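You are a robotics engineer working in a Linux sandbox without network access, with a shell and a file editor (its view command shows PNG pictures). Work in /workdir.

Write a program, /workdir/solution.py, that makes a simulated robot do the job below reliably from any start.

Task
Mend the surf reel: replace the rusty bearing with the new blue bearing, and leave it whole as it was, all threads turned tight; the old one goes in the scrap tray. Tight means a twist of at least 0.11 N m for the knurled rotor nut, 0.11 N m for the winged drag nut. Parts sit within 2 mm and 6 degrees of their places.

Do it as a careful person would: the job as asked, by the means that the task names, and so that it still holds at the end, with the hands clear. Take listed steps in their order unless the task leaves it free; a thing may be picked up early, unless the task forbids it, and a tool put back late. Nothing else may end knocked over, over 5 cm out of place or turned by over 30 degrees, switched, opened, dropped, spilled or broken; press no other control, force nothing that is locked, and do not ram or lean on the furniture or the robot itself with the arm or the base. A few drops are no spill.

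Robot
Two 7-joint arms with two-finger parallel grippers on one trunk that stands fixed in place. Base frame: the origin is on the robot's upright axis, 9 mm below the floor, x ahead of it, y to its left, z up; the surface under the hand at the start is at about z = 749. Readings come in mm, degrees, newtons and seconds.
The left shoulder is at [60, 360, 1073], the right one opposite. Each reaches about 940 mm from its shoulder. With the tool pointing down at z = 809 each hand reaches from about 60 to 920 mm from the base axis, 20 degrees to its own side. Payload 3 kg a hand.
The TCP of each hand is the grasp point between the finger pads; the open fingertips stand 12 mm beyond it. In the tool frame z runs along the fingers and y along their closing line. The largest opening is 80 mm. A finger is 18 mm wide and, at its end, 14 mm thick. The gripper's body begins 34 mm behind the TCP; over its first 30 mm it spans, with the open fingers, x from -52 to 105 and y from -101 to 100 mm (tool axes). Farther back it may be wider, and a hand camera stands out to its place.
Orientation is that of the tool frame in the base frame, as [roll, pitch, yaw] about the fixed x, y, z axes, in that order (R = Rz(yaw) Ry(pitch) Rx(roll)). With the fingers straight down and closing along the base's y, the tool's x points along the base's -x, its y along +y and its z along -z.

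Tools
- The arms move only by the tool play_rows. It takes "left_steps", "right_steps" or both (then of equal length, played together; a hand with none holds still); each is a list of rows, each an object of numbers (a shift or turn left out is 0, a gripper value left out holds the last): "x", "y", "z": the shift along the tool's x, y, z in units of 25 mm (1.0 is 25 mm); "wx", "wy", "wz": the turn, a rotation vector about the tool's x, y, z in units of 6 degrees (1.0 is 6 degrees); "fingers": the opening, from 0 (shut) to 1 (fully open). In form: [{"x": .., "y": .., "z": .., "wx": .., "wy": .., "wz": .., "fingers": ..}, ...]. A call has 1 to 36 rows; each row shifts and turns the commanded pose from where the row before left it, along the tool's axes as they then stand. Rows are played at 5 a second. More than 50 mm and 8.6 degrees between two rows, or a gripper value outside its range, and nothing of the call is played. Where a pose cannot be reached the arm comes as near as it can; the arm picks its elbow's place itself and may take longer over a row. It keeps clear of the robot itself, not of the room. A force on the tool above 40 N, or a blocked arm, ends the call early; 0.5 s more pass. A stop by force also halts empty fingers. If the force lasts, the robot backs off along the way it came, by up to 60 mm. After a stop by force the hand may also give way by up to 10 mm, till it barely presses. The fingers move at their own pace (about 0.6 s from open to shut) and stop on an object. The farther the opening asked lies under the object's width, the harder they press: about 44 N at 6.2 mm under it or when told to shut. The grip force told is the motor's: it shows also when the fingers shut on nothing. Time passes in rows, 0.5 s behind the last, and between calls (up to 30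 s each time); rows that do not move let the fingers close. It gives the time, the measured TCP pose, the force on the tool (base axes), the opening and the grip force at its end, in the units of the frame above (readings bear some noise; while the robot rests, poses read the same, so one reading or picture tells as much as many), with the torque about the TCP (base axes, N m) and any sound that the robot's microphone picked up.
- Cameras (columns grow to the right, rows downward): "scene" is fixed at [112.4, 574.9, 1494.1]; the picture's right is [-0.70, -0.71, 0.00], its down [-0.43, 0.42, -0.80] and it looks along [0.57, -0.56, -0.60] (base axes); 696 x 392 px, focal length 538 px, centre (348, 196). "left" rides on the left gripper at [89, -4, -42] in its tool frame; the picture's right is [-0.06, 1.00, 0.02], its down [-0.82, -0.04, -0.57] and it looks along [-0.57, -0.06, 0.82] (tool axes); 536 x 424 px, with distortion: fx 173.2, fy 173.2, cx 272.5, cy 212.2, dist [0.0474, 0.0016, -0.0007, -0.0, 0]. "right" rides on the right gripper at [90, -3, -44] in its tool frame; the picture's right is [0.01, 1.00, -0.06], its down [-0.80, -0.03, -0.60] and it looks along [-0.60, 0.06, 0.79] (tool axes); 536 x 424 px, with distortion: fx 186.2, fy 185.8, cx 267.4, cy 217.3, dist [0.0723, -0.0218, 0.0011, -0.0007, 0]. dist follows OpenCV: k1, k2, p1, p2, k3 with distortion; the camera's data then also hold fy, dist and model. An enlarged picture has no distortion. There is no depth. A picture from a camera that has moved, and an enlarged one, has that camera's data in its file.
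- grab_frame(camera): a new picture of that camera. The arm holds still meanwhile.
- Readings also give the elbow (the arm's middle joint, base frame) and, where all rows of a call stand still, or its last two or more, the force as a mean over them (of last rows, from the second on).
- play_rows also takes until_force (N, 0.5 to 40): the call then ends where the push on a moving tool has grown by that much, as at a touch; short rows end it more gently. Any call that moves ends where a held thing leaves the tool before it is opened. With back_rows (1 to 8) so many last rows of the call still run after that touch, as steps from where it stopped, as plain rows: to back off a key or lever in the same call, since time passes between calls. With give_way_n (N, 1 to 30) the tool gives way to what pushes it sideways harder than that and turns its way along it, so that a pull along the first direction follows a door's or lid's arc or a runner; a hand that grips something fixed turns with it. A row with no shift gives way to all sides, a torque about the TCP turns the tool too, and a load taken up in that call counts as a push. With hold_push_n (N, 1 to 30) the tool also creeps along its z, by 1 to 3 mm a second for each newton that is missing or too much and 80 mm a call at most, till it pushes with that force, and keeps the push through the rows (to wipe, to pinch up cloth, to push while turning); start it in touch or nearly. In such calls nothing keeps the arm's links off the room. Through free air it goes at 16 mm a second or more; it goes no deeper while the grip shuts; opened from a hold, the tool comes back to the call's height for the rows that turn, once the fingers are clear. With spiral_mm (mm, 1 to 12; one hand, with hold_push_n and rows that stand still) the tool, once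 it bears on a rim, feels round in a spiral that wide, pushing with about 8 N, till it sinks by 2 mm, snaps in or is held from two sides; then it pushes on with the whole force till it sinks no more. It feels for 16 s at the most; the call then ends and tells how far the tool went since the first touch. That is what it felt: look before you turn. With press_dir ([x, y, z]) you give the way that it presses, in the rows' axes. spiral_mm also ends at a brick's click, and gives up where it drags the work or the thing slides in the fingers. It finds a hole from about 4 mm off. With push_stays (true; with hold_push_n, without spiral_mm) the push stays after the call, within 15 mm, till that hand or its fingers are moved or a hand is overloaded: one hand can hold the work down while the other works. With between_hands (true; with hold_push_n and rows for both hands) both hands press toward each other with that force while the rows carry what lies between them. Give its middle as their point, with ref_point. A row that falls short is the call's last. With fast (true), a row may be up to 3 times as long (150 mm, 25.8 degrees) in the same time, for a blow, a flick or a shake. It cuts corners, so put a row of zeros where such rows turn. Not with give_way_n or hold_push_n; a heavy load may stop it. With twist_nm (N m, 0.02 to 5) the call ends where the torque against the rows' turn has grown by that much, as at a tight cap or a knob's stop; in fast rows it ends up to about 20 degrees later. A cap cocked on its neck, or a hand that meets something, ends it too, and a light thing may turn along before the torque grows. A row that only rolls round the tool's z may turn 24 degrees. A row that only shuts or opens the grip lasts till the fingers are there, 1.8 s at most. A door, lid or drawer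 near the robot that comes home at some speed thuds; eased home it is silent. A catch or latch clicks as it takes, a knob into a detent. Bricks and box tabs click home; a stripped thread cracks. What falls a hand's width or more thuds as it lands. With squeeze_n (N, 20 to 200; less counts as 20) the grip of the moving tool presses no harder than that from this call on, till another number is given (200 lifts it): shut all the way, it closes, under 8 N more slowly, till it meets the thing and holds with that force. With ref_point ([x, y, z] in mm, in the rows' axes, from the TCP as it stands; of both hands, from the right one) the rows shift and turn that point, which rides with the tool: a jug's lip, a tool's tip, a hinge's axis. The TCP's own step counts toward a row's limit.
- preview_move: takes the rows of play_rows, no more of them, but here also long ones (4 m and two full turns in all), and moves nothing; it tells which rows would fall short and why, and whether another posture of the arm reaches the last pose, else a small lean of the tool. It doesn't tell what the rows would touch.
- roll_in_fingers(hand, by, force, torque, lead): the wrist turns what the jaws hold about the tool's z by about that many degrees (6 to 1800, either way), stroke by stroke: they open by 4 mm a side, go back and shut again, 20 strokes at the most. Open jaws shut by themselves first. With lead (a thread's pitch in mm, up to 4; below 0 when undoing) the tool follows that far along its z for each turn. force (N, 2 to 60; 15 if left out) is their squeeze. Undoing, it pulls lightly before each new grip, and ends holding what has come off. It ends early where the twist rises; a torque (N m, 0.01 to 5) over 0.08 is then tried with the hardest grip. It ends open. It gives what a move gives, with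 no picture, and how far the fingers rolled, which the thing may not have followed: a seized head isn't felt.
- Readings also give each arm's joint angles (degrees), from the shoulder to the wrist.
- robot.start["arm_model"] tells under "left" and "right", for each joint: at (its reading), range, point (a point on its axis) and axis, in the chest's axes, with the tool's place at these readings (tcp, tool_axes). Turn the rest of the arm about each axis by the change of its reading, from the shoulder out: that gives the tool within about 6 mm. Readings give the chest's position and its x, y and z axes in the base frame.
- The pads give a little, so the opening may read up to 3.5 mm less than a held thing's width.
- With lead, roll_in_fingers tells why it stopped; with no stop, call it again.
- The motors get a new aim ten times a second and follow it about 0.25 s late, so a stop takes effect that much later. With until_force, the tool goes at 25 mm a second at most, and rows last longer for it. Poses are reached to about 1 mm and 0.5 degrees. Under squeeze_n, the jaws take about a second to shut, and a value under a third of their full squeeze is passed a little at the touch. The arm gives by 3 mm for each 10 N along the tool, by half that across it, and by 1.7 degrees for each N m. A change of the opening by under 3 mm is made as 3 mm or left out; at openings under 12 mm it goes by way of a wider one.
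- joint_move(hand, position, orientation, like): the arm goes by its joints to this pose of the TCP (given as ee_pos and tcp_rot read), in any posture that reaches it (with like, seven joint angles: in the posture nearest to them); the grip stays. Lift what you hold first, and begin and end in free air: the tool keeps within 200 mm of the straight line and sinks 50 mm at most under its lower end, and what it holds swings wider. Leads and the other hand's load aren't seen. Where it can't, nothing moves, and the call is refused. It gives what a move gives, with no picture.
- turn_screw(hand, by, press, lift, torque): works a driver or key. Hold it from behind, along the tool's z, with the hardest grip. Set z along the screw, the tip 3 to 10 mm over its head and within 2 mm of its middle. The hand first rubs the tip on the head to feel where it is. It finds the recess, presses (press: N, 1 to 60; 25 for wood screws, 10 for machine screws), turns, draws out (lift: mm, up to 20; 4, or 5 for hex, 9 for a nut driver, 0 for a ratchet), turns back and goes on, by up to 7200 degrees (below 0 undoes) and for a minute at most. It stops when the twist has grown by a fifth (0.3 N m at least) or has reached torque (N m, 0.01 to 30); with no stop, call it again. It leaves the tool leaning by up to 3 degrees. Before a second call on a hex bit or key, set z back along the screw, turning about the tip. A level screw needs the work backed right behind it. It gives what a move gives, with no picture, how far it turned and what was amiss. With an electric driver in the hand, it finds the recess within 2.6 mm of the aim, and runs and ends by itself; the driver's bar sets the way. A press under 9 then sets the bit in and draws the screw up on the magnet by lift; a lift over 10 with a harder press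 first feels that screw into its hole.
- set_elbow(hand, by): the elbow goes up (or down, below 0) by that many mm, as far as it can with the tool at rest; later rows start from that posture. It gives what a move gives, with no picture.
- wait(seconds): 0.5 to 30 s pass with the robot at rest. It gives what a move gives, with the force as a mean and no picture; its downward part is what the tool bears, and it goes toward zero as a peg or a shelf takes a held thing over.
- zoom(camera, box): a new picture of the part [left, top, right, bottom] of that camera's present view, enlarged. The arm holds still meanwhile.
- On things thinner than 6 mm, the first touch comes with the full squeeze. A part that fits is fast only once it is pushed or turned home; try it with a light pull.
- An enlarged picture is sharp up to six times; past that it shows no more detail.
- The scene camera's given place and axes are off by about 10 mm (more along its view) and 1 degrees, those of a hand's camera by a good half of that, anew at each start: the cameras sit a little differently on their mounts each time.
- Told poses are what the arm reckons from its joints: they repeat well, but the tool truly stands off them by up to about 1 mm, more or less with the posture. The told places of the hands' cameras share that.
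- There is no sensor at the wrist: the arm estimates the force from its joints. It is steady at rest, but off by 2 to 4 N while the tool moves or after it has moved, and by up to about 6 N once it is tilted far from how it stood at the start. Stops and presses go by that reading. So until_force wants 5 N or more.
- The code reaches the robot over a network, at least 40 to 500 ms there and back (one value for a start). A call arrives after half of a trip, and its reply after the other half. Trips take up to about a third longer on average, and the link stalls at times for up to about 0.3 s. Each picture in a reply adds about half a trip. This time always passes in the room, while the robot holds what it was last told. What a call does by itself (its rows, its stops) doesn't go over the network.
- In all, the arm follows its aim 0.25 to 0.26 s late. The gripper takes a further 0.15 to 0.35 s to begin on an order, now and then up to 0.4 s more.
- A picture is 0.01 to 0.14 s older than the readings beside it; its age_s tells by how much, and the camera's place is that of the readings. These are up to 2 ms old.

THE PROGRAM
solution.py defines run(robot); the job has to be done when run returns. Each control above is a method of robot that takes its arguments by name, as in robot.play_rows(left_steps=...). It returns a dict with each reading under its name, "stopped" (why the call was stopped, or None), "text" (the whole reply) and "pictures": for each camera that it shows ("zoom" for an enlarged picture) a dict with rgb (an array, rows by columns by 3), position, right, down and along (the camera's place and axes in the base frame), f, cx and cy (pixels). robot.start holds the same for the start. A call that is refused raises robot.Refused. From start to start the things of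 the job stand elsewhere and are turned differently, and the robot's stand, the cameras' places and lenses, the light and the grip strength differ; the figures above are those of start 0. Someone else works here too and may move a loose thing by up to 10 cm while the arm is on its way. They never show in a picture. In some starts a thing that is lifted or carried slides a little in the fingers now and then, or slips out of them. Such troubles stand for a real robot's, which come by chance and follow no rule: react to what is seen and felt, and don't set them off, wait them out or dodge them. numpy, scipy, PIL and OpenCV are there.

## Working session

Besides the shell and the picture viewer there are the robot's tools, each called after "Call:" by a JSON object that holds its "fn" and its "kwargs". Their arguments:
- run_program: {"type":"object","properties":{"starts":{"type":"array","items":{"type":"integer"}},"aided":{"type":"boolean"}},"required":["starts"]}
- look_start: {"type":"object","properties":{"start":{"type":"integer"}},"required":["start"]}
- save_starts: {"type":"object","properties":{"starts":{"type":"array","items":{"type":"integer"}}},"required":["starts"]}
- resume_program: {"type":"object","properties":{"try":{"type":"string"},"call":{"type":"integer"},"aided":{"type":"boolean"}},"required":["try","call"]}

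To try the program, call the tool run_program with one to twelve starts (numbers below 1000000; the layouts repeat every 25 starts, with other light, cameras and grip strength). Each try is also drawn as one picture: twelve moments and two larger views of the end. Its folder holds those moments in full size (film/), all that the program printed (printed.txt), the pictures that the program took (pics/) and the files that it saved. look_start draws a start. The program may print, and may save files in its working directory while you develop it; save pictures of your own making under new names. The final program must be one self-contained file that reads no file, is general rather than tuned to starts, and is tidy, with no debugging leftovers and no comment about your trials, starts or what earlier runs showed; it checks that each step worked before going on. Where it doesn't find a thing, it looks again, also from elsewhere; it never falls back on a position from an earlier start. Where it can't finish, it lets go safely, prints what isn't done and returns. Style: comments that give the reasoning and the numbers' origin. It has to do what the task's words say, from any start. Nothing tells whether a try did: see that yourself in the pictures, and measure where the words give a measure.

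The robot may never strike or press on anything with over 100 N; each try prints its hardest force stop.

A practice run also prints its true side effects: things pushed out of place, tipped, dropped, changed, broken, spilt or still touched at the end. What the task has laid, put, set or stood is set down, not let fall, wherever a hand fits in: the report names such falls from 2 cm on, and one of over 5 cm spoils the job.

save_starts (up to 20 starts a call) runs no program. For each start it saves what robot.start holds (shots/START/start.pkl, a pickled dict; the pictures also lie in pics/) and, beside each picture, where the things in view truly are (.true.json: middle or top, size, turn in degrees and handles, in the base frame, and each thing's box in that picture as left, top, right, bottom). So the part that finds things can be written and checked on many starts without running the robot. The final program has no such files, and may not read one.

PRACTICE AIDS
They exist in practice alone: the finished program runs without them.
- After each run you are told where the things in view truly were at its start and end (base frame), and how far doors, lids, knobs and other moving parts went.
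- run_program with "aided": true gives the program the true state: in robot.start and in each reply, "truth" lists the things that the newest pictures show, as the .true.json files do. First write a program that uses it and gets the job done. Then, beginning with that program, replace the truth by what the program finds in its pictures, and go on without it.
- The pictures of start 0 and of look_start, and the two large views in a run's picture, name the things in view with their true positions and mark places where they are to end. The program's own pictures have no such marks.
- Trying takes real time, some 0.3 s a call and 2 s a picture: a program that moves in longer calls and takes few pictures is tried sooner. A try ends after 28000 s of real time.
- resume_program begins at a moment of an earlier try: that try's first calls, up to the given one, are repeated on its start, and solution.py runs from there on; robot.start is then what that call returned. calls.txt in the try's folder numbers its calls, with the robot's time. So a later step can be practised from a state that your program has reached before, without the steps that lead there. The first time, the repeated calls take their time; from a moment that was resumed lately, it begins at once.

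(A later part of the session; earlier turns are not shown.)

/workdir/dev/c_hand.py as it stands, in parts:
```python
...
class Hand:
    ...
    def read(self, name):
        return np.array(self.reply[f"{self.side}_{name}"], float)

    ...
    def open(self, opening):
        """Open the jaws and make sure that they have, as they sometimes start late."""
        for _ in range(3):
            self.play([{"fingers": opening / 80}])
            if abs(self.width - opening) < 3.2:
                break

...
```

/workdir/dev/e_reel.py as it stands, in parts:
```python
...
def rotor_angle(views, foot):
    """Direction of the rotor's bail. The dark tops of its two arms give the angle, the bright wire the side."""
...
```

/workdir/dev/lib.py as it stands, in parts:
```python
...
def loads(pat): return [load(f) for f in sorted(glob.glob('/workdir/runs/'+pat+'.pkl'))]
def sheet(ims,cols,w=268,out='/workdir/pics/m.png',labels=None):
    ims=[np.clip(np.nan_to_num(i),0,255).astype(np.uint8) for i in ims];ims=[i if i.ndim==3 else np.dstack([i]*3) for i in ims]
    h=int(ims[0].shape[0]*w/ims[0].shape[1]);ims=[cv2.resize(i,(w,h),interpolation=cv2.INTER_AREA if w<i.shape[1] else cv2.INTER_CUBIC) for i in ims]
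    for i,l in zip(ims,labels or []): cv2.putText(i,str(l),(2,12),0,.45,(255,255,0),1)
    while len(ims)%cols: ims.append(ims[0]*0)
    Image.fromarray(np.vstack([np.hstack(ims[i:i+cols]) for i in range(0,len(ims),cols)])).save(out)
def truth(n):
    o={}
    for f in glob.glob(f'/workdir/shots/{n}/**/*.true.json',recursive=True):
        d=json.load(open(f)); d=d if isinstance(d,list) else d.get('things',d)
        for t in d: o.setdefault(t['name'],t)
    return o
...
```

```bash
cd /workdir; sed -n 366,545p runs/050_start1/trace.txt | cut -c1-175 | sed 's/ j=.*//; s/ err=\[[^]]*\]//' | grep -v -E "settle|travel|feel" | head -130; echo ...; sed -n 596,656p runs/050_start1/trace.txt | cut -c1-175 | sed 's/ j=.*//; s/ err=\[[^]]*\]//' | grep -v -E "settle|travel|feel"
```

```text
===== take off the rotor
    roll -180 -> True #377 t=630.7 l at=[  0.1  -1.2 267.2] y=-180 l=0 w=27.0 F=[-0.5  0.2 -0.1] Tz=-0.14
    move -> True #382 t=639.2 l at=[-0.1  0.1 97.7] y=-9 l=0 w=16.2 F=[ 0.5 -0.3  0.7] Tz=-0.14
    move -9.0 0.0 -> True #383 t=640.6 l at=[-0.4 -0.1 85.2] y=-9 l=0 w=15.8 F=[0.  2.3 3.1] Tz=-0.15
    grip rotor 200 -> True #385 t=642.7 l at=[ 0.1  0.1 83.4] y=-9 l=0 w=7.4 F=[1.  1.9 2.4] Tz=-0.11
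  pick rotor -9.0 -> True #385 t=642.7 l at=[ 0.   0.1 84. ] y=-9 l=0 w=7.4 F=[1.  1.9 2.4] Tz=-0.11
    move -9.0 0.0 -> True #386 t=646.9 l at=[  0.3  -0.3 172.2] y=-9 l=0 w=7.4 F=[-0.2  1.2 -1.9] Tz=-0.14
    move -> True #388 t=652.5 l at=[-209.3  100.5   28.3] y=0 l=0 w=7.4 F=[ 0.1 -0.8 -0.2] Tz=-0.21
    move 0.0 0.0 -> True #391 t=656.2 l at=[-210.   100.4    0. ] y=0 l=0 w=7.4 F=[-0.6  0.   5.6] Tz=-0.09
  set_down rotor -> True #392 t=657.7 l at=[-210.1  100.5   -0.1] y=0 l=0 w=16.3 F=[-0.1 -0.3  1.9] Tz=-0.09
===== take off the retainer
    move -> True #395 t=665.4 l at=[ -1.1  -1.5 114.5] y=-133 l=-35 w=43.4 F=[ 0.6  1.6 -1. ] Tz=-0.17
    move -133.1 -35 -> True #402 t=671.8 l at=[ 0.6 -0.  90.8] y=-133 l=-35 w=43.4 F=[-0.8  0.2 -0.4] Tz=-0.23
    grip retainer 200 -> True #403 t=673.5 l at=[-0.  -0.1 90.9] y=-133 l=-35 w=32.2 F=[-0.3  0.2  1.9] Tz=-0.31
  pick retainer -133.1 -> True #403 t=673.5 l at=[ 0.1 -0.1 91. ] y=-133 l=-35 w=32.2 F=[-0.3  0.2  1.9] Tz=-0.31
    move -133.1 -35 -> True #404 t=677.5 l at=[ -0.4   0.2 171.2] y=-133 l=-35 w=32.2 F=[ 0.4  1.6 -0.8] Tz=-0.39
    move -> True #406 t=681.7 l at=[-200.9  -79.3   26. ] y=-151 l=-35 w=32.2 F=[ 1.   2.5 -0.7] Tz=-0.28
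    move -151.4 -35 -> True #409 t=685.3 l at=[-199.6  -79.8   -0. ] y=-151 l=-35 w=32.2 F=[0.9 1.3 2.1] Tz=-0.15
  set_down retainer -> True #410 t=686.3 l at=[-199.6  -79.5   -1. ] y=-151 l=-35 w=43.0 F=[1.1 0.9 0. ] Tz=-0.1
===== put the rusty bearing in the scrap tray
    move -> True #417 t=701.3 l at=[  1.1  -1.4 127. ] y=-133 l=-40 w=28.2 F=[ 0.4  0.4 -0.9] Tz=-0.19
    move -133.1 -40 -> True #422 t=706.5 l at=[ 0.1  0.3 93.4] y=-133 l=-40 w=28.2 F=[-0.6  0.4 -0.3] Tz=-0.2
      | stopped in row 7 (left hand): the force on the tool changed by as much as was asked; the commanded pose now lies on the row's line, as far along as the tool got
    move -133.1 -40 -> False #423 t=708.5 l at=[ 0.2  0.3 90.6] y=-133 l=-40 w=28.2 F=[-0.6  0.9 -0.1] Tz=-0.25
    move -133.1 -40 -> True #424 t=709.2 l at=[-0.4 -0.3 93. ] y=-133 l=-40 w=28.2 F=[ 0.1  0.9 -1.1] Tz=-0.34
      | stopped in row 8 (left hand): the force on the tool changed by as much as was asked; the commanded pose now lies on the row's line, as far along as the tool got
    move -133.1 -40 -> False #425 t=711.4 l at=[-0.2 -0.5 90.6] y=-133 l=-40 w=28.2 F=[ 0.3  0.5 -0.4] Tz=-0.31
    move -153.1 -40 -> True #427 t=713.3 l at=[-1.1 -0.  90.9] y=-153 l=-40 w=28.2 F=[ 0.   1.4 -0.6] Tz=-0.34
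    grip rusty bearing -> True #430 t=715.9 l at=[-0.  -0.1 90.5] y=-153 l=-40 w=21.0 F=[ 0.   1.7 -0.7] Tz=-0.25
    move -113.1 -> True #431 t=718.5 l at=[-0.4 -0.1 92.5] y=-113 l=-40 w=21.0 F=[-1.8  4.  -7.1] Tz=-0.39
    move -153.1 -> True #432 t=721.2 l at=[-0.  -0.2 94.2] y=-153 l=-40 w=21.0 F=[ -2.    4.6 -10.4] Tz=-0.39
    move -113.1 -> True #433 t=723.8 l at=[-0.   0.  96.3] y=-113 l=-40 w=21.0 F=[ 0.8  2.3 -8.4] Tz=-0.32
    move -113.1 -40 -> True #435 t=726.5 l at=[-0.3 -1.2 91.1] y=-113 l=-40 w=27.8 F=[ 0.1  1.4 -1.2] Tz=-0.22
    grip rusty bearing -> True #437 t=728.3 l at=[ 0.  -0.3 91.1] y=-113 l=-40 w=21.1 F=[-0.4  1.4 -0.9] Tz=-0.29
    move -153.1 -> True #438 t=730.8 l at=[-0.3  0.2 95.4] y=-153 l=-40 w=21.1 F=[ -2.2   0.2 -14.7] Tz=-0.51
    move -113.1 -> True #439 t=733.4 l at=[ -0.1   0.4 100.1] y=-113 l=-40 w=21.1 F=[ -1.8   2.2 -11.6] Tz=-0.33
    move -153.1 -> True #440 t=735.9 l at=[  0.4  -0.  105.1] y=-153 l=-40 w=21.1 F=[  0.    0.5 -13.8] Tz=-0.35
    move -113.1 -> True #441 t=738.5 l at=[  0.1   0.4 109.8] y=-113 l=-40 w=21.1 F=[ -0.7   1.3 -12.4] Tz=-0.44
    move -153.1 -> True #442 t=741.0 l at=[ -0.   -0.3 116.9] y=-153 l=-40 w=21.1 F=[ 1.6 -0.5 -6.1] Tz=-0.24
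    move -113.1 -> True #443 t=743.6 l at=[ -0.6  -0.2 125.2] y=-113 l=-40 w=21.1 F=[ 0.4 -0.1 -0.4] Tz=-0.1
    move -113.1 -40 -> True #444 t=746.1 l at=[ -0.   -0.4 172.2] y=-113 l=-40 w=21.1 F=[-0.4  1.6 -2. ] Tz=-0.37
    move -> True #446 t=750.1 l at=[ -23.4 -133.5   34.5] y=-144 l=-20 w=21.1 F=[ 0.   1.4 -0.3] Tz=-0.13
      | stopped in row 12 (left hand): the force on the tool changed by as much as was asked; the commanded pose now lies on the row's line, as far along as the tool got
    move -143.8 -20 -> False #447 t=753.3 l at=[ -22.8 -134.6    5. ] y=-144 l=-20 w=21.1 F=[0.  1.8 0.3] Tz=-0.34
    move -143.8 -20 -> True #448 t=754.0 l at=[ -23.  -132.7    8.4] y=-144 l=-20 w=21.1 F=[ 0.7  2.5 -1.3] Tz=-0.26
      | stopped in row 4 (left hand): the force on the tool changed by as much as was asked; the commanded pose now lies on the row's line, as far along as the tool got
    move -143.8 -20 -> False #449 t=755.5 l at=[ -22.7 -133.     4.7] y=-144 l=-20 w=21.1 F=[0.7 2.1 0.2] Tz=-0.22
===== fit the blue bearing
    roll 180 -> True #454 t=762.8 l at=[-123.5  -58.6  189.7] y=0 l=0 w=32.2 F=[-2.3  0.2 -0.3] Tz=-0.15
    move -> True #459 t=767.9 l at=[-123.8  -59.4   12.1] y=0 l=0 w=32.2 F=[-1.  -1.7 -0.1] Tz=-0.15
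    move 0.0 0.0 -> True #463 t=771.5 l at=[-124.2  -60.1   -0.5] y=0 l=0 w=32.2 F=[ 0.2 -1.6  2.2] Tz=-0.14
    grip blue bearing 200 -> True #464 t=772.7 l at=[-124.1  -60.1   -0.5] y=0 l=0 w=21.1 F=[ 0.3 -1.7  2.2] Tz=-0.14
  pick blue bearing 0.0 -> True #464 t=772.7 l at=[-123.7  -60.1   -0.6] y=0 l=0 w=21.1 F=[ 0.3 -1.7  2.2] Tz=-0.14
  fetch blue bearing -> None #464 t=772.7 l at=[-123.7  -60.1   -0.6] y=0 l=0 w=21.1 F=[ 0.3 -1.7  2.2] Tz=-0.14
    move -> True #466 t=776.0 l at=[  0.6  -0.4 174.1] y=-3 l=0 w=21.1 F=[-1.9  1.3  1. ] Tz=-0.21
    move -3.0 0.0 -> True #469 t=778.0 l at=[  0.4  -0.4 169. ] y=-3 l=0 w=21.1 F=[-0.7  1.1  1.5] Tz=-0.15
    move -3.0 0.0 -> True #471 t=780.5 l at=[ -0.3  -0.3 160.5] y=-3 l=0 w=21.1 F=[-0.4  1.9  1.8] Tz=-0.07
    move -3.0 0.0 -> True #472 t=783.2 l at=[  0.2  -0.1 119.6] y=-3 l=0 w=21.1 F=[-0.9  0.1  0.7] Tz=-0.16
    move -33.0 0 -> True #473 t=784.6 l at=[  0.3  -0.7 118.2] y=-33 l=0 w=21.1 F=[-1.3 -0.4  5.5] Tz=-0.15
    move -3.0 0 -> True #474 t=785.9 l at=[  0.3  -0.2 117.1] y=-3 l=0 w=21.1 F=[1.3 0.4 1.4] Tz=-0.22
    move -33.0 0 -> True #475 t=787.3 l at=[  0.1  -0.5 116.7] y=-33 l=0 w=21.1 F=[-1.8  0.1  2.8] Tz=-0.11
    move -3.0 0 -> True #476 t=788.6 l at=[  0.1  -0.3 116.3] y=-3 l=0 w=21.1 F=[ 0.9 -0.7  4.2] Tz=-0.35
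    move -> True #477 t=789.4 l at=[  0.1  -0.3 116.3] y=-3 l=0 w=21.1 F=[ 0.5 -1.1  2. ] Tz=-0.31
    move -> True #481 t=797.6 l at=[  0.4  -0.6 136.1] y=-133 l=-40 w=14.1 F=[-0.7  1.7 -0.9] Tz=-0.29
    move -> True #484 t=803.7 l at=[  0.2  -0.4 102.8] y=-133 l=-40 w=14.4 F=[-1.4  2.6 12.6] Tz=-0.21
    move -> True #485 t=804.6 l at=[  0.2  -0.7 101.1] y=-133 l=-40 w=14.6 F=[-2.   2.9 12.6] Tz=-0.13
    move -> True #486 t=805.6 l at=[ 0.5 -0.6 99.5] y=-133 l=-40 w=14.6 F=[-2.1  3.1 13.1] Tz=-0.21
    move -> True #487 t=806.6 l at=[ 0.5 -0.7 98.2] y=-133 l=-40 w=14.6 F=[-2.6  4.1 14. ] Tz=-0.16
    move -> True #488 t=807.3 l at=[ 0.6 -0.7 98.2] y=-133 l=-40 w=14.7 F=[-3.1  4.5 16.4] Tz=-0.16
===== refit the retainer
    roll 180 -> True #492 t=813.9 l at=[-200.6  -79.3  190. ] y=0 l=0 w=14.1 F=[ 0.4 -1.5 -0.2] Tz=-0.16
    move -> True #497 t=823.2 l at=[-202.3  -80.4   22.4] y=-151 l=-35 w=43.0 F=[-0.6  1.3  0.2] Tz=-0.34
    move -151.4 -35 -> True #500 t=826.4 l at=[-199.8  -80.2   -0.8] y=-151 l=-35 w=43.0 F=[0.  1.4 0.6] Tz=-0.19
    grip retainer 200 -> True #501 t=828.1 l at=[-199.8  -80.2   -0.7] y=-151 l=-35 w=32.2 F=[0.1 1.2 0.6] Tz=-0.17
  pick retainer -151.4 -> True #501 t=828.1 l at=[-199.9  -80.2   -0.6] y=-151 l=-35 w=32.2 F=[0.1 1.2 0.6] Tz=-0.17
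  fetch retainer -> None #501 t=828.1 l at=[-199.9  -80.2   -0.6] y=-151 l=-35 w=32.2 F=[0.1 1.2 0.6] Tz=-0.17
    move -> True #503 t=832.0 l at=[  0.4  -0.6 173.2] y=-133 l=-35 w=32.2 F=[-1.6  0.8 -0.9] Tz=-0.3
    move -133.1 -35 -> True #506 t=834.0 l at=[  0.6  -0.5 168.4] y=-133 l=-35 w=32.2 F=[-0.4  1.2 -0.3] Tz=-0.22
    move -133.1 -35 -> True #513 t=840.2 l at=[  0.2   0.1 160.6] y=-133 l=-35 w=32.2 F=[-0.9  0.5 -1.2] Tz=-0.19
    move -133.1 -35 -> True #514 t=844.4 l at=[-0.4  0.1 90.4] y=-133 l=-35 w=32.2 F=[-0.9  1.2 -0.9] Tz=-0.17
===== refit the rotor
    roll 180 -> True #519 t=851.8 l at=[-208.9  101.8  190.3] y=0 l=0 w=43.2 F=[-0.3 -0.6  0.5] Tz=-0.16
    move -> True #524 t=857.5 l at=[-208.9  101.4   13.9] y=0 l=0 w=16.2 F=[ 0.5 -1.5  0.5] Tz=-0.18
    move 0.0 0.0 -> True #528 t=861.1 l at=[-209.9  100.5   -1.5] y=0 l=0 w=16.2 F=[ 0.3 -0.3  0.3] Tz=-0.15
    grip rotor 200 -> True #531 t=863.8 l at=[-209.8  100.4   -0.4] y=0 l=0 w=7.4 F=[ 0.1 -0.7  0.1] Tz=-0.16
  pick rotor 0.0 -> True #531 t=863.8 l at=[-210.   100.4   -0.6] y=0 l=0 w=7.4 F=[ 0.1 -0.7  0.1] Tz=-0.16
  fetch rotor -> None #531 t=863.8 l at=[-210.   100.4   -0.6] y=0 l=0 w=7.4 F=[ 0.1 -0.7  0.1] Tz=-0.16
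    move -> True #533 t=867.6 l at=[ -0.4  -1.  174.7] y=-3 l=0 w=7.4 F=[-0.4  0.3  0.2] Tz=-0.21
    move -3.0 0.0 -> True #536 t=869.6 l at=[ -1.2  -0.6 169.7] y=-3 l=0 w=7.4 F=[-0.3 -0.3  0.3] Tz=-0.18
    move -3.0 0.0 -> True #543 t=875.9 l at=[ -0.2   0.3 159.8] y=-3 l=0 w=7.4 F=[ 1.4  0.  -0.1] Tz=-0.17
    move -3.0 0.0 -> True #544 t=880.6 l at=[ 0.4  0.7 83. ] y=-3 l=0 w=7.4 F=[-0.6  0.8  1. ] Tz=-0.13
===== refit and tighten the rotor nut
    roll -180 -> True #549 t=887.5 l at=[-108.4  181.1  188.6] y=-180 l=0 w=16.3 F=[-0.8 -0.1 -0.5] Tz=-0.25
    move -> True #554 t=897.6 l at=[-108.6  180.6    7.2] y=0 l=0 w=27.4 F=[-1.   0.   1.6] Tz=-0.22
    move 0.0 0.0 -> True #557 t=900.2 l at=[-110.   179.9   -0.2] y=0 l=0 w=27.4 F=[ 0.4 -0.4  1.8] Tz=-0.26
    grip rotor nut 200 -> True #558 t=901.2 l at=[-110.1  179.9   -0.2] y=0 l=0 w=19.0 F=[ 0.1 -0.5  2. ] Tz=-0.26
  pick rotor nut 0.0 -> True #558 t=901.2 l at=[-110.   179.9   -0.6] y=0 l=0 w=19.0 F=[ 0.1 -0.5  2. ] Tz=-0.26
  fetch rotor nut -> None #558 t=901.2 l at=[-110.   179.9   -0.6] y=0 l=0 w=19.0 F=[ 0.1 -0.5  2. ] Tz=-0.26
    move -> True #560 t=905.5 l at=[ -0.7  -0.5 174.3] y=65 l=0 w=19.0 F=[ 0.1  0.6 -0.6] Tz=-0.16
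    move 65 0.0 -> True #563 t=907.5 l at=[ -1.   -0.8 169.2] y=65 l=0 w=19.0 F=[-0.2  0.2  0.3] Tz=-0.28
    move 65 0.0 -> True #565 t=910.0 l at=[  0.2  -0.  160.7] y=65 l=0 w=19.0 F=[-1.7 -0.2  0.2] Tz=-0.23
    move 65 0.0 -> True #566 t=913.2 l at=[ -0.2  -0.  111.7] y=65 l=0 w=19.0 F=[-1.3  0.9  2.4] Tz=-0.07
    roll -270 -0.6 -> True #567 t=916.5 l at=[ -0.6  -0.  111.1] y=-205 l=0 w=19.0 F=[-0.1 -0.6 -0.3] Tz=-0.14
    roll 270.0 -> True #569 t=921.0 l at=[  0.    0.  111.4] y=65 l=0 w=27.0 F=[1.1 0.6 0.6] Tz=-0.06
    grip rotor nut -> True #570 t=922.1 l at=[ -0.8  -0.3 111.8] y=65 l=0 w=19.0 F=[-1.5  1.4  0.8] Tz=-0.19
    roll -270.0 -0.6 -> True #571 t=926.1 l at=[ -0.1  -0.  111. ] y=-205 l=0 w=19.0 F=[-0.2  0.5  0.1] Tz=-0.13
    roll 270.0 -> True #573 t=931.6 l at=[ -0.5  -0.2 111.6] y=65 l=0 w=27.0 F=[-0.5  1.3 -0.4] Tz=-0.27
    grip rotor nut -> True #579 t=936.6 l at=[ -0.6   0.4 111.4] y=65 l=0 w=19.0 F=[-3.1  1.2  0.4] Tz=-0.01
    roll -270.0 -0.6 -> True #580 t=939.7 l at=[ -0.8   0.3 110.7] y=-205 l=0 w=19.0 F=[-2.8  1.9 -0.7] Tz=-0.31
...
    move -138.0 -> True #637 t=1044.0 l at=[  0.4   0.8 113.5] y=-138 l=25 w=19.5 F=[-3.   1.1  4.6] Tz=-0.2
    move -48.0 25 -> True #639 t=1048.1 l at=[  0.    1.8 113.3] y=-48 l=25 w=24.5 F=[-2.2  1.2  2.8] Tz=-0.18
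    grip rotor nut -> True #646 t=1053.6 l at=[  0.4  -0.6 115.4] y=-48 l=25 w=19.2 F=[ 0.2 -0.7  5.5] Tz=-0.09
    move -138.0 -> True #647 t=1056.5 l at=[ -1.1  -0.8 115.5] y=-138 l=25 w=19.4 F=[-6.2  1.2  6. ] Tz=-0.31
    move -48.0 25 -> True #649 t=1061.7 l at=[  0.8   0.5 116.3] y=-48 l=25 w=24.3 F=[0.2 2.1 5.3] Tz=-0.28
    grip rotor nut -> True #656 t=1067.2 l at=[ -0.2  -0.2 115. ] y=-48 l=25 w=19.0 F=[-1.5  2.3 15.1] Tz=-0.24
    move -138.0 -> True #657 t=1070.1 l at=[ -0.5   0.2 114.6] y=-138 l=25 w=18.9 F=[-5.7  5.3 15.1] Tz=-0.18
    move -48.0 25 -> True #659 t=1075.4 l at=[ -0.3   1.8 112.5] y=-48 l=25 w=24.3 F=[-2.7  9.7  9.7] Tz=-0.21
    grip rotor nut -> True #666 t=1081.0 l at=[  1.8  -2.5 116.6] y=-48 l=25 w=19.2 F=[-0.1  9.2  5.4] Tz=-0.29
    move -138.0 -> True #667 t=1084.0 l at=[ -2.9  -2.5 116.6] y=-138 l=25 w=19.2 F=[-17.5  11.7  12.2] Tz=-0.17
    move -48.0 25 -> True #669 t=1089.0 l at=[  2.   -4.7 117.5] y=-48 l=25 w=24.5 F=[0.  3.9 4.4] Tz=-0.26
    grip rotor nut -> True #676 t=1094.6 l at=[ -0.6   0.1 114.3] y=-48 l=25 w=19.4 F=[-8.6  0.5  7.7] Tz=-0.14
    move -138.0 -> True #677 t=1097.6 l at=[  0.1   0.6 113.8] y=-138 l=25 w=19.4 F=[-11.4   3.4  10. ] Tz=-0.1
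    move -48.0 25 -> True #679 t=1102.1 l at=[  0.5   3.2 110.9] y=-48 l=25 w=25.8 F=[-5.7  6.8 -0.9] Tz=-0.14
      | stopped in row 1 (left hand): the force on the tool passed its limit at 43 N (the readings are from after the stop); the commanded pose is now the measured one
    grip rotor nut -> True #683 t=1105.9 l at=[  0.2  -0.5 115.5] y=-48 l=25 w=19.4 F=[-0.3 -0.8  0.2] Tz=-0.29
    move -138.0 -> True #684 t=1108.9 l at=[ -0.9  -0.4 115.5] y=-138 l=25 w=19.4 F=[-5.3  1.7  0.8] Tz=-0.38
    move -48.0 25 -> True #686 t=1113.9 l at=[  0.1  -0.2 115.5] y=-48 l=25 w=25.3 F=[-0.9  1.5  0.7] Tz=-0.37
    grip rotor nut -> True #687 t=1115.0 l at=[ -0.   -0.3 115.5] y=-48 l=25 w=19.4 F=[-0.6  0.4 -0.2] Tz=-0.35
    move -138.0 -> True #688 t=1118.0 l at=[ -0.8  -0.2 115.5] y=-138 l=25 w=19.4 F=[-5.6  2.4  2.8] Tz=-0.16
    move -48.0 25 -> True #690 t=1122.5 l at=[  0.2  -0.4 115.8] y=-48 l=25 w=25.3 F=[-0.7 -0.6  0.7] Tz=-0.23
    grip rotor nut -> True #695 t=1126.5 l at=[ -0.3  -0.3 114.9] y=-48 l=25 w=19.4 F=[-4.5  0.4  3.7] Tz=-0.2
    move -138.0 -> True #696 t=1129.5 l at=[  0.4   0.7 114.5] y=-138 l=25 w=19.4 F=[-6.   1.   6.4] Tz=-0.18
    move -48.0 25 -> True #698 t=1134.0 l at=[  0.7   0.7 114.5] y=-48 l=25 w=25.4 F=[-3.6  2.2  1.6] Tz=-0.16
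    grip rotor nut -> True #701 t=1136.6 l at=[ -0.5  -0.  114.7] y=-48 l=25 w=19.5 F=[-3.6  3.7  2.1] Tz=-0.29
      | stopped in row 3 (left hand): the torque grew by the amount asked; the commanded pose is now the measured one
    move -138.0 -> False #702 t=1138.0 l at=[ -0.4  -0.1 115. ] y=-64 l=25 w=19.0 F=[ 2.   1.3 -0.7] Tz=-0.37
    move -48.0 25 -> True #704 t=1140.5 l at=[ -0.1   0.3 115.1] y=-48 l=25 w=25.0 F=[-1.8  0.6  0.7] Tz=-0.23
    grip rotor nut -> True #705 t=1141.6 l at=[ -0.6   0.1 114.9] y=-48 l=25 w=19.5 F=[-1.9 -0.7  2.1] Tz=-0.23
      | stopped in row 3 (left hand): the torque grew by the amount asked; the commanded pose is now the measured one
    move -138.0 -> False #706 t=1143.1 l at=[ -0.6   0.2 115. ] y=-62 l=25 w=19.4 F=[ 0.  -0.9  0.2] Tz=-0.2
    move -48.0 25 -> True #708 t=1145.5 l at=[ -0.2   0.2 114.9] y=-48 l=25 w=25.3 F=[-1.1  0.4  2.3] Tz=-0.17
    grip rotor nut -> True #709 t=1146.5 l at=[ -0.5   0.  114.9] y=-48 l=25 w=19.5 F=[-0.7 -0.9  0.6] Tz=-0.22
      | stopped in row 3 (left hand): the torque grew by the amount asked; the commanded pose is now the measured one
    move -138.0 -> False #710 t=1147.8 l at=[ -0.5  -0.  115. ] y=-63 l=25 w=19.2 F=[ 0.3 -1.9 -0.4] Tz=-0.27
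    move -93.0 25 -> True #712 t=1150.6 l at=[ -0.    0.4 115. ] y=-93 l=25 w=25.3 F=[-0.9 -0.6  2.1] Tz=-0.32
===== turn the rotor back
    roll 180 -> True #716 t=1157.8 l at=[  0.6   0.6 268. ] y=0 l=0 w=25.3 F=[ 0.   0.4 -0.5] Tz=-0.28
    move -> True #721 t=1166.7 l at=[ 0.3  1.  97.4] y=-180 l=0 w=16.2 F=[-1.8 -0.1  1. ] Tz=-0.12
    move -180.0 0.0 -> True #723 t=1168.8 l at=[ 0.3 -0.1 84.6] y=-180 l=0 w=16.2 F=[-0.9  0.3 -0.4] Tz=-0.18
    grip rotor 20 -> True #724 t=1170.2 l at=[ 0.3 -0.2 84.5] y=-180 l=0 w=7.4 F=[-1.   0.2 -0.5] Tz=-0.21
  pick rotor -180.0 -> True #724 t=1170.2 l at=[ 0.  -0.2 84. ] y=-180 l=0 w=7.4 F=[-1.   0.2 -0.5] Tz=-0.21
    move -3.0 -> True #726 t=1180.3 l at=[ 0.2 -0.2 84.2] y=-3 l=0 w=7.4 F=[1.1 3.9 0.3] Tz=-0.04
    roll -180 -> True #731 t=1186.6 l at=[ -0.3  -1.1 268.6] y=-180 l=0 w=16.3 F=[-0.1 -0.1  0.2] Tz=-0.2
===== refit the clicker gear
```

```bash
cd /workdir; cat > /tmp/t.py <<'E'
exec(open('/workdir/dev/lib.py').read())
D=loads('050_start1/v*tab*')
sheet([d['picture']['rgb'] for d in D],4,360,labels=[d['tag'] for d in D])
E
python3 /tmp/t.py
```

```text
(no output)
```

View /workdir/pics/m.png

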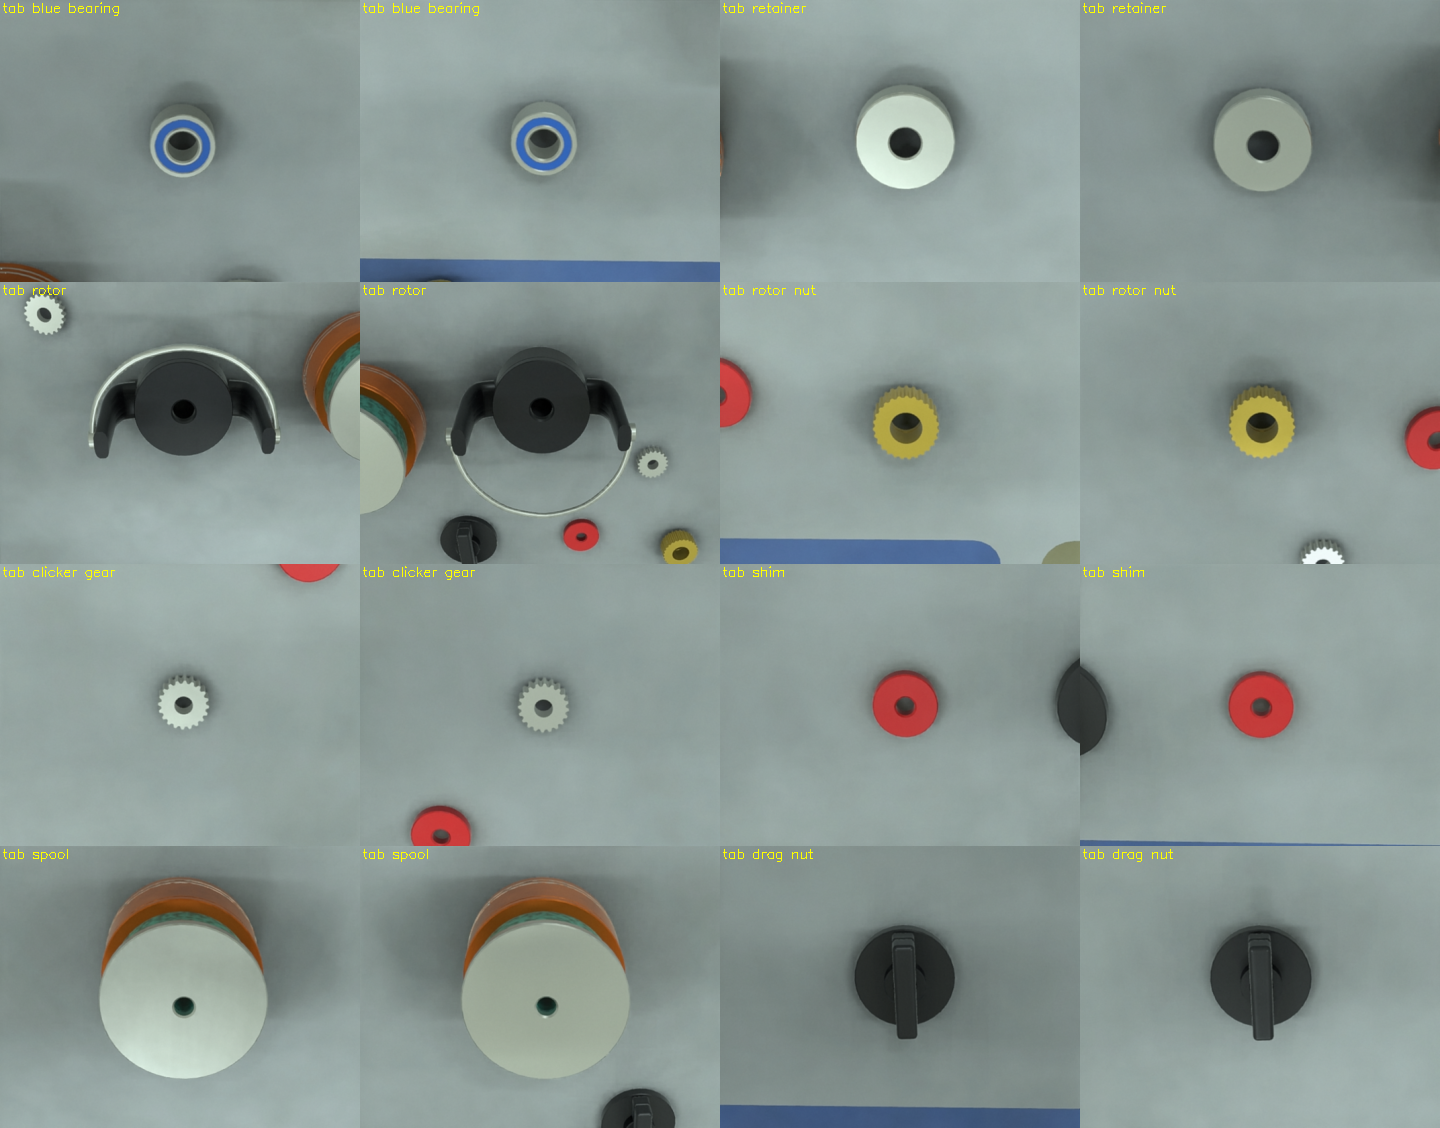

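```bash
cd /workdir; cat > /tmp/t.py <<'E'
exec(open('/workdir/dev/lib.py').read())
D=loads('050_start1/v00[78]*')+loads('050_start1/v*back*')+loads('050_start7/v00[78]*')+loads('050_start1/v*hand*')[:8]
sheet([d['picture']['rgb'] for d in D],4,360,labels=[d['tag']+' y%.0f'%d['yaw'] for d in D])
E
python3 /tmp/t.py; sed -n 545,597p runs/050_start1/trace.txt | cut -c1-175 | sed 's/ j=.*//; s/ err=\[[^]]*\]//' | grep -v -E "travel|feel"
```

```text
    roll -270.0 -0.6 -> True #580 t=939.7 l at=[ -0.8   0.3 110.7] y=-205 l=0 w=19.0 F=[-2.8  1.9 -0.7] Tz=-0.31
    move -> True #584 t=947.5 l at=[  0.5   0.2 145.4] y=-93 l=25 w=24.0 F=[-1.2 -1.6 -0.8] Tz=-0.17
    settle 0.6 -> None #585 t=948.2 l at=[  0.4  -0.  145.2] y=-93 l=25 w=24.0 F=[-1.3 -1.2 -0.6] Tz=-0.15
    move -93.0 25 -> True #586 t=950.2 l at=[ -0.3  -0.2 120.6] y=-93 l=25 w=24.0 F=[-1.4 -0.6  0.8] Tz=-0.01
      | stopped in row 9 (left hand): the force on the tool changed by as much as was asked; the commanded pose now lies on the row's line, as far along as the tool got
    move -93.0 25 -> False #587 t=952.5 l at=[ -0.4  -0.5 115. ] y=-93 l=25 w=24.0 F=[-0.6 -0.3  1. ] Tz=-0.19
    move -93.0 25 -> True #588 t=953.3 l at=[  0.    0.4 118.3] y=-93 l=25 w=24.0 F=[-0.7 -0.7 -0.2] Tz=-0.29
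      | stopped in row 7 (left hand): the force on the tool changed by as much as was asked; the commanded pose now lies on the row's line, as far along as the tool got
    move -93.0 25 -> False #589 t=955.3 l at=[  0.3   0.3 114.2] y=-93 l=25 w=24.0 F=[-1.7 -0.2  1.1] Tz=-0.14
    move -48.0 25 -> True #590 t=957.0 l at=[  0.1   0.4 115.3] y=-48 l=25 w=24.0 F=[-0.4 -0.5 -1.8] Tz=-0.08
    settle 0.7 -> None #590 t=957.0 l at=[  0.1   0.4 115.3] y=-48 l=25 w=24.0 F=[-0.4 -0.5 -1.8] Tz=-0.08
    grip rotor nut -> True #591 t=958.2 l at=[ -0.1  -0.4 115.4] y=-48 l=25 w=19.8 F=[-0.4  0.6 -1.1] Tz=-0.09
    move -138.0 -> True #592 t=961.1 l at=[ -0.8  -0.4 115.3] y=-138 l=25 w=19.8 F=[-5.2 -0.2  1.5] Tz=-0.12
    move -48.0 25 -> True #594 t=966.0 l at=[  0.    0.3 115.1] y=-48 l=25 w=24.8 F=[-0.2  0.4 -1.4] Tz=-0.26
    settle 0.7 -> None #594 t=966.0 l at=[  0.    0.3 115.1] y=-48 l=25 w=24.8 F=[-0.2  0.4 -1.4] Tz=-0.26
    grip rotor nut -> True #595 t=967.1 l at=[ -0.3  -0.2 115.1] y=-48 l=25 w=19.8 F=[-1.  -0.4 -1.2] Tz=-0.23
    move -138.0 -> True #596 t=970.1 l at=[ -0.3   0.  115. ] y=-138 l=25 w=19.7 F=[-4.2 -3.3  2.5] Tz=-0.03
    move -48.0 25 -> True #598 t=974.2 l at=[  0.1  -0.1 115.4] y=-48 l=25 w=24.6 F=[-1.   0.3 -1.4] Tz=-0.36
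    settle 0.7 -> None #598 t=974.2 l at=[  0.1  -0.1 115.4] y=-48 l=25 w=24.6 F=[-1.   0.3 -1.4] Tz=-0.36
    grip rotor nut -> True #599 t=975.3 l at=[ -0.2  -0.5 115.4] y=-48 l=25 w=19.5 F=[-1.9 -0.9 -1.1] Tz=-0.29
    move -138.0 -> True #600 t=978.3 l at=[ -0.8  -0.5 115.2] y=-138 l=25 w=19.5 F=[-4.  -2.8 -0.6] Tz=-0.25
    move -48.0 25 -> True #602 t=982.4 l at=[  0.2   0.6 115.2] y=-48 l=25 w=24.6 F=[-1.3 -0.2 -0.5] Tz=-0.38
    settle 0.7 -> None #603 t=983.1 l at=[  0.2   0.5 115.1] y=-48 l=25 w=24.6 F=[-1.9  0.4  2.1] Tz=-0.34
    grip rotor nut -> True #604 t=984.3 l at=[ -0.3   0.3 114.9] y=-48 l=25 w=19.5 F=[-1.6  1.9  2.4] Tz=-0.27
    move -138.0 -> True #605 t=987.3 l at=[ -0.1   0.1 114.5] y=-138 l=25 w=19.7 F=[-2.   0.4  1.7] Tz=-0.15
    move -48.0 25 -> True #607 t=991.4 l at=[  0.4   0.5 115.3] y=-48 l=25 w=24.6 F=[-1.7  1.6  0.8] Tz=-0.22
    settle 0.7 -> None #608 t=992.1 l at=[  0.4   0.3 115.3] y=-48 l=25 w=24.6 F=[-0.7  2.1  1.9] Tz=-0.23
    grip rotor nut -> True #609 t=993.3 l at=[ -0.2  -0.3 115.1] y=-48 l=25 w=19.5 F=[-1.6  1.8  2.3] Tz=-0.28
    move -138.0 -> True #610 t=996.2 l at=[ -0.7  -0.2 115. ] y=-138 l=25 w=19.5 F=[-3.2 -2.4  4.8] Tz=-0.3
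    move -48.0 25 -> True #612 t=1000.6 l at=[ -0.6  -0.1 114.6] y=-48 l=25 w=24.5 F=[-3.9  0.5  2.4] Tz=-0.2
    settle 0.7 -> None #612 t=1000.6 l at=[ -0.6  -0.1 114.6] y=-48 l=25 w=24.5 F=[-3.9  0.5  2.4] Tz=-0.2
    grip rotor nut -> True #613 t=1001.7 l at=[ -0.5   0.5 114.4] y=-48 l=25 w=19.7 F=[-2.9  0.2  2.3] Tz=-0.12
    move -138.0 -> True #614 t=1004.7 l at=[  0.    0.4 114.4] y=-138 l=25 w=19.5 F=[-3.7 -0.3  5.9] Tz=-0.36
    move -48.0 25 -> True #616 t=1008.8 l at=[ -0.6  -0.2 114.7] y=-48 l=25 w=24.6 F=[-3.5  1.4  0.6] Tz=-0.11
    settle 0.7 -> None #616 t=1008.8 l at=[ -0.6  -0.2 114.7] y=-48 l=25 w=24.6 F=[-3.5  1.4  0.6] Tz=-0.11
    grip rotor nut -> True #617 t=1009.9 l at=[ -0.6   0.2 114.5] y=-48 l=25 w=19.5 F=[-0.5  0.4  1.1] Tz=-0.22
    move -138.0 -> True #618 t=1012.9 l at=[ -0.1   0.4 114.4] y=-138 l=25 w=19.5 F=[-1.1 -1.5  4.7] Tz=-0.12
    move -48.0 25 -> True #620 t=1017.0 l at=[ -0.6   0.3 114.6] y=-48 l=25 w=24.5 F=[ 0.2  1.4 -0.3] Tz=-0.37
    settle 0.7 -> None #621 t=1017.8 l at=[ -0.6   0.1 114.6] y=-48 l=25 w=24.5 F=[-2.1  2.2  1.8] Tz=-0.34
    grip rotor nut -> True #622 t=1018.9 l at=[ -0.4   0.  114.7] y=-48 l=25 w=19.5 F=[-3.3  2.7  0.9] Tz=-0.33
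    move -138.0 -> True #623 t=1021.9 l at=[ -0.3   0.2 114.4] y=-138 l=25 w=19.5 F=[-4.6  0.1  3. ] Tz=-0.18
    move -48.0 25 -> True #625 t=1026.7 l at=[  0.    0.3 114.8] y=-48 l=25 w=24.5 F=[-3.3  2.9  1. ] Tz=-0.21
    settle 0.7 -> None #625 t=1026.7 l at=[  0.    0.3 114.8] y=-48 l=25 w=24.5 F=[-3.3  2.9  1. ] Tz=-0.21
    grip rotor nut -> True #626 t=1027.9 l at=[ -0.7   0.4 114.7] y=-48 l=25 w=19.4 F=[-5.7  2.1  3.5] Tz=-0.16
    move -138.0 -> True #627 t=1030.8 l at=[ -0.    0.4 114.6] y=-138 l=25 w=19.4 F=[-2.7 -1.3  4.4] Tz=-0.35
    move -48.0 25 -> True #629 t=1035.3 l at=[  0.3   1.1 114.4] y=-48 l=25 w=25.4 F=[-3.2  1.5  2.9] Tz=-0.2
    settle 0.7 -> None #635 t=1039.9 l at=[ -0.3  -0.4 115.1] y=-48 l=25 w=25.4 F=[-2.7 -2.1  5.6] Tz=-0.14
    grip rotor nut -> True #636 t=1041.0 l at=[ -0.9   0.8 113.6] y=-48 l=25 w=19.5 F=[-5.9 -0.2  5.3] Tz=-0.3
    move -138.0 -> True #637 t=1044.0 l at=[  0.4   0.8 113.5] y=-138 l=25 w=19.5 F=[-3.   1.1  4.6] Tz=-0.2
    move -48.0 25 -> True #639 t=1048.1 l at=[  0.    1.8 113.3] y=-48 l=25 w=24.5 F=[-2.2  1.2  2.8] Tz=-0.18
```

View /workdir/pics/m.png

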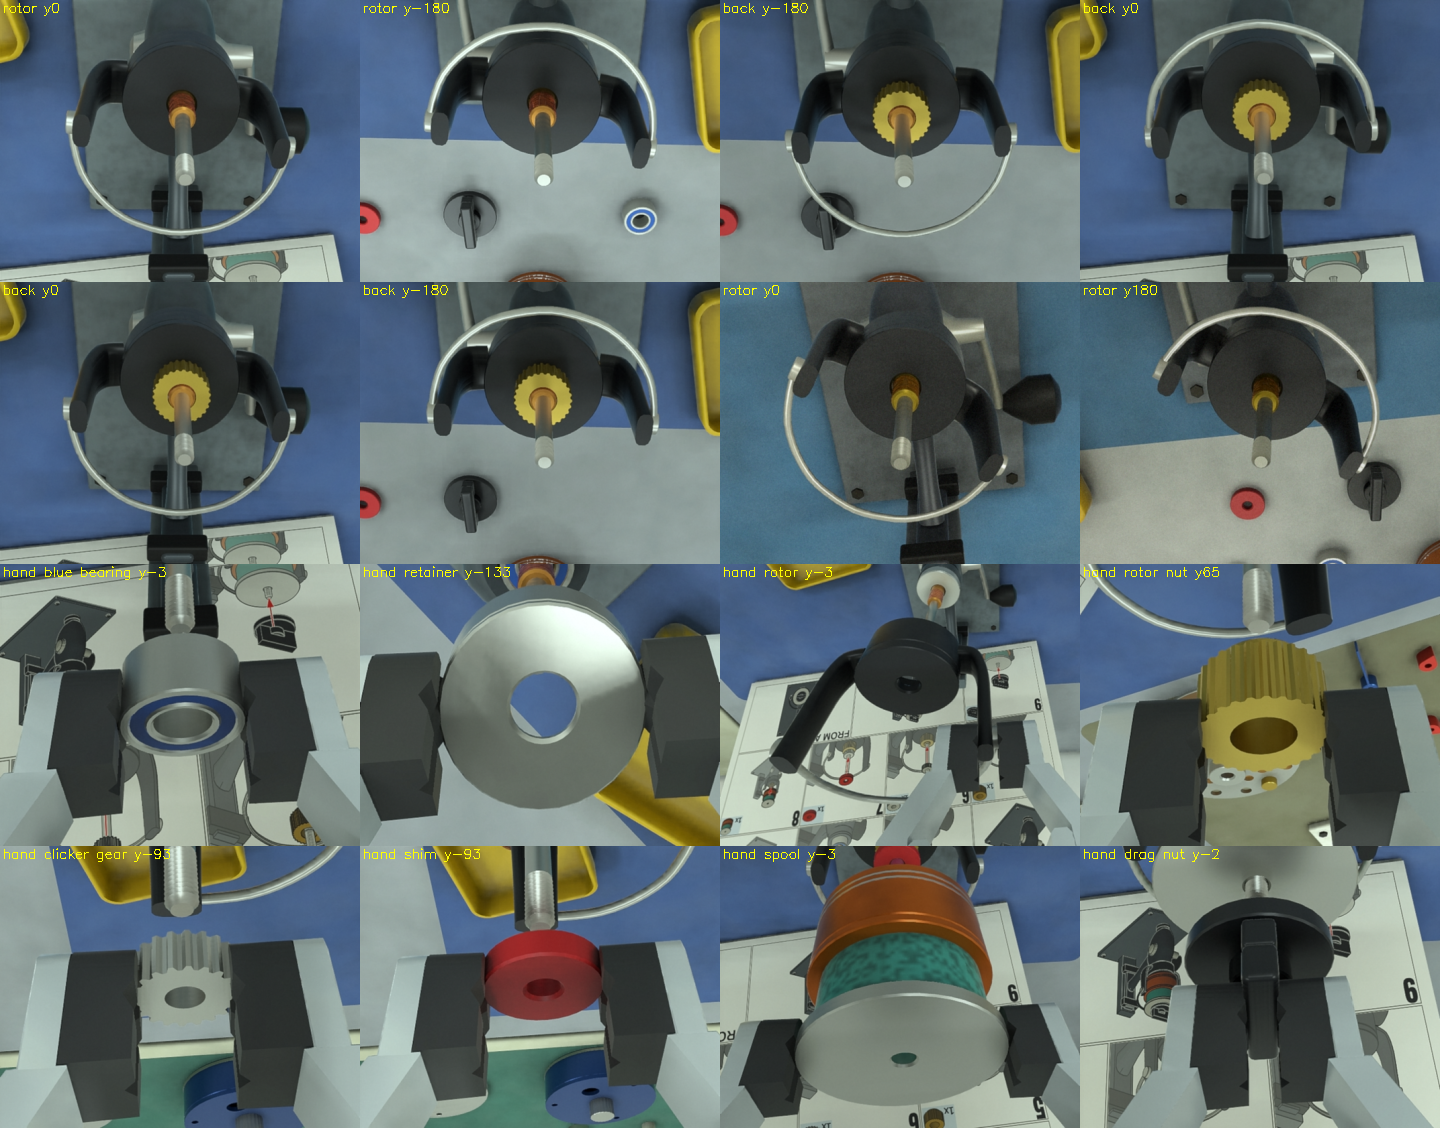

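```bash
cd /workdir; tail -12 runs/050_start7/trace.txt | cut -c1-230; cat > /tmp/t.py <<'E'
exec(open('/workdir/dev/lib.py').read())
D=loads('050_start7/v00[78]*')
print(rotor_angle([d['view'] for d in D],np.array([785.1,-79.8,739.8+84])), D[0]['tr']['surf reel rotor'])
for n in range(12):
    t=truth(n); r=np.array(t['winged drag nut']['centre']);sh=[np.array([60,s*360]) for s in (1,-1)]
    k=int(np.linalg.norm(r[:2]-sh[1])<np.linalg.norm(r[:2]-sh[0]))
    tr=t['scrap tray'];tr=np.array(tr.get('top') or tr['centre']);b=np.array(t['blue bearing']['centre'])
    print(n,r[:2],'LR'[k],'reel',[round(np.linalg.norm(r[:2]-s)) for s in sh],'tray',(tr-r)[:2],[round(np.linalg.norm(tr[:2]-s)) for s in sh],'blue',(b-r)[:2],round(b[2]-r[2],1),[round(np.linalg.norm(b[:2]-s)) for s in sh])
E
python3 /tmp/t.py
```

```text
    settle 0.8 -> None #285 t=503.1 r at=[-100.1 -190.4   27.5] err=[-0.1 -0.4 -0.5] y=0 l=0 w=19.2 F=[ 1.1 -0.3  1.5] Tz=0.05 j=[  1. 108.  34.   8.]
    move 0.0 0.0 -> True #286 t=505.3 r at=[ -99.8 -190.3   -0.9] err=[ 0.2 -0.3 -0.4] y=0 l=0 w=19.2 F=[0.  0.5 3.1] Tz=0.02 j=[  1. 106.  32.   8.]
    feel -> True #286 t=505.3 r at=[ -99.8 -190.3   -0.9] err=[ 0.2 -0.3 -0.4] y=0 l=0 w=19.2 F=[0.  0.5 3.1] Tz=0.02 j=[  1. 106.  32.   8.]
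  set_down rotor nut -> True #287 t=506.6 r at=[-100.  -190.3   -2. ] err=[-0.  -0.3 -1.5] y=0 l=0 w=27.2 F=[-0.8  1.   2. ] Tz=0.03 j=[  1. 107.  31.   8.]
===== take off the rotor
  travel 0 -> None #288 t=509.6 r at=[ -1.2   0.3 266.7] err=[-1.2  0.3 -1.3] y=0 l=0 w=27.2 F=[-1.   0.3  3.6] Tz=-0.13 j=[ 3. 50. 80. 22.]
    roll 180 -> True #291 t=513.2 r at=[ -1.1  -0.1 267. ] err=[-1.1 -0.1 -1. ] y=180 l=0 w=27.2 F=[ 0.6 -0.1  1. ] Tz=-0.11 j=[  28.   49.   82. -152.]
      | right hand out of reach, approached as far as the arm can: row 5 (row 5: the arm is stretched; short by 4.0 mm and 4.0 degrees)
      | right hand out of reach, approached as far as the arm can: row 2 (row 2: the arm is stretched; short by 6.0 mm and 7.0 degrees)
      | right hand out of reach, approached as far as the arm can: row 2 (row 2: the arm is stretched; short by 5.0 mm and 7.0 degrees)
    move -> True #297 t=520.5 r at=[ -7.9 -29.2 211.4] err=[0.1 0.1 0.4] y=132 l=-0 w=27.2 F=[ 0.7 -0.9  1.3] Tz=-0.01 j=[   6.   30.   88. -111.]
  travel 0.0 -> None #299 t=526.3 r at=[-139.2  -11.7  349.6] err=[ 0.2  0.5 -0.4] y=0 l=0 w=79.8 F=[-0.2  0.3  1.5] Tz=0.02 j=[-13.  93.  71.  22.]
-29.0 {'name': 'surf reel rotor', 'centre': [792.0, -84.0, 851.0], 'size': [80.0, 64.0, 56.0], 'yaw': -119.0, 'tilt': 0, 'foot_top_z': [823.0, 879.0]}
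0 [599.  84.] L reel [606, 698] tray [  67. -172.] [754, 664] blue [-146.  -19.] -161.0 [491, 579]
1 [621.  60.] L reel [636, 701] tray [ -22. -133.] [691, 611] blue [-123.  -60.] -161.0 [567, 567]
2 [ 746. -117.] R reel [836, 728] tray [  -3. -156.] [931, 689] blue [-121.  -19.] -162.0 [752, 608]
3 [652.  47.] L reel [670, 718] tray [ -34. -176.] [742, 604] blue [-112.   96.] -162.0 [527, 695]
4 [770. 162.] L reel [737, 881] tray [ -71. -168.] [736, 731] blue [-14. 109.] -161.0 [702, 939]
5 [575.  42.] L reel [605, 653] tray [ -26. -205.] [716, 527] blue [-23. 120.] -162.0 [530, 717]
6 [530.   4.] L reel [590, 594] tray [ -54. -138.] [646, 473] blue [110.  88.] -162.0 [639, 735]
7 [785. -80.] R reel [848, 777] tray [-80. 165.] [701, 784] blue [-170.  -34.] -163.0 [730, 607]
8 [632.  13.] L reel [669, 683] tray [ -51. -165.] [730, 561] blue [ 38. 110.] -161.0 [654, 778]
9 [762. -83.] R reel [830, 755] tray [   5. -154.] [925, 718] blue [-67. 162.] -162.0 [694, 772]
10 [542.  55.] L reel [570, 636] tray [ -51. -148.] [625, 507] blue [-122.   45.] -162.0 [444, 584]
11 [786. 154.] L reel [755, 890] tray [-204.   90.] [535, 798] blue [-124.  248.] -163.0 [603, 971]
```

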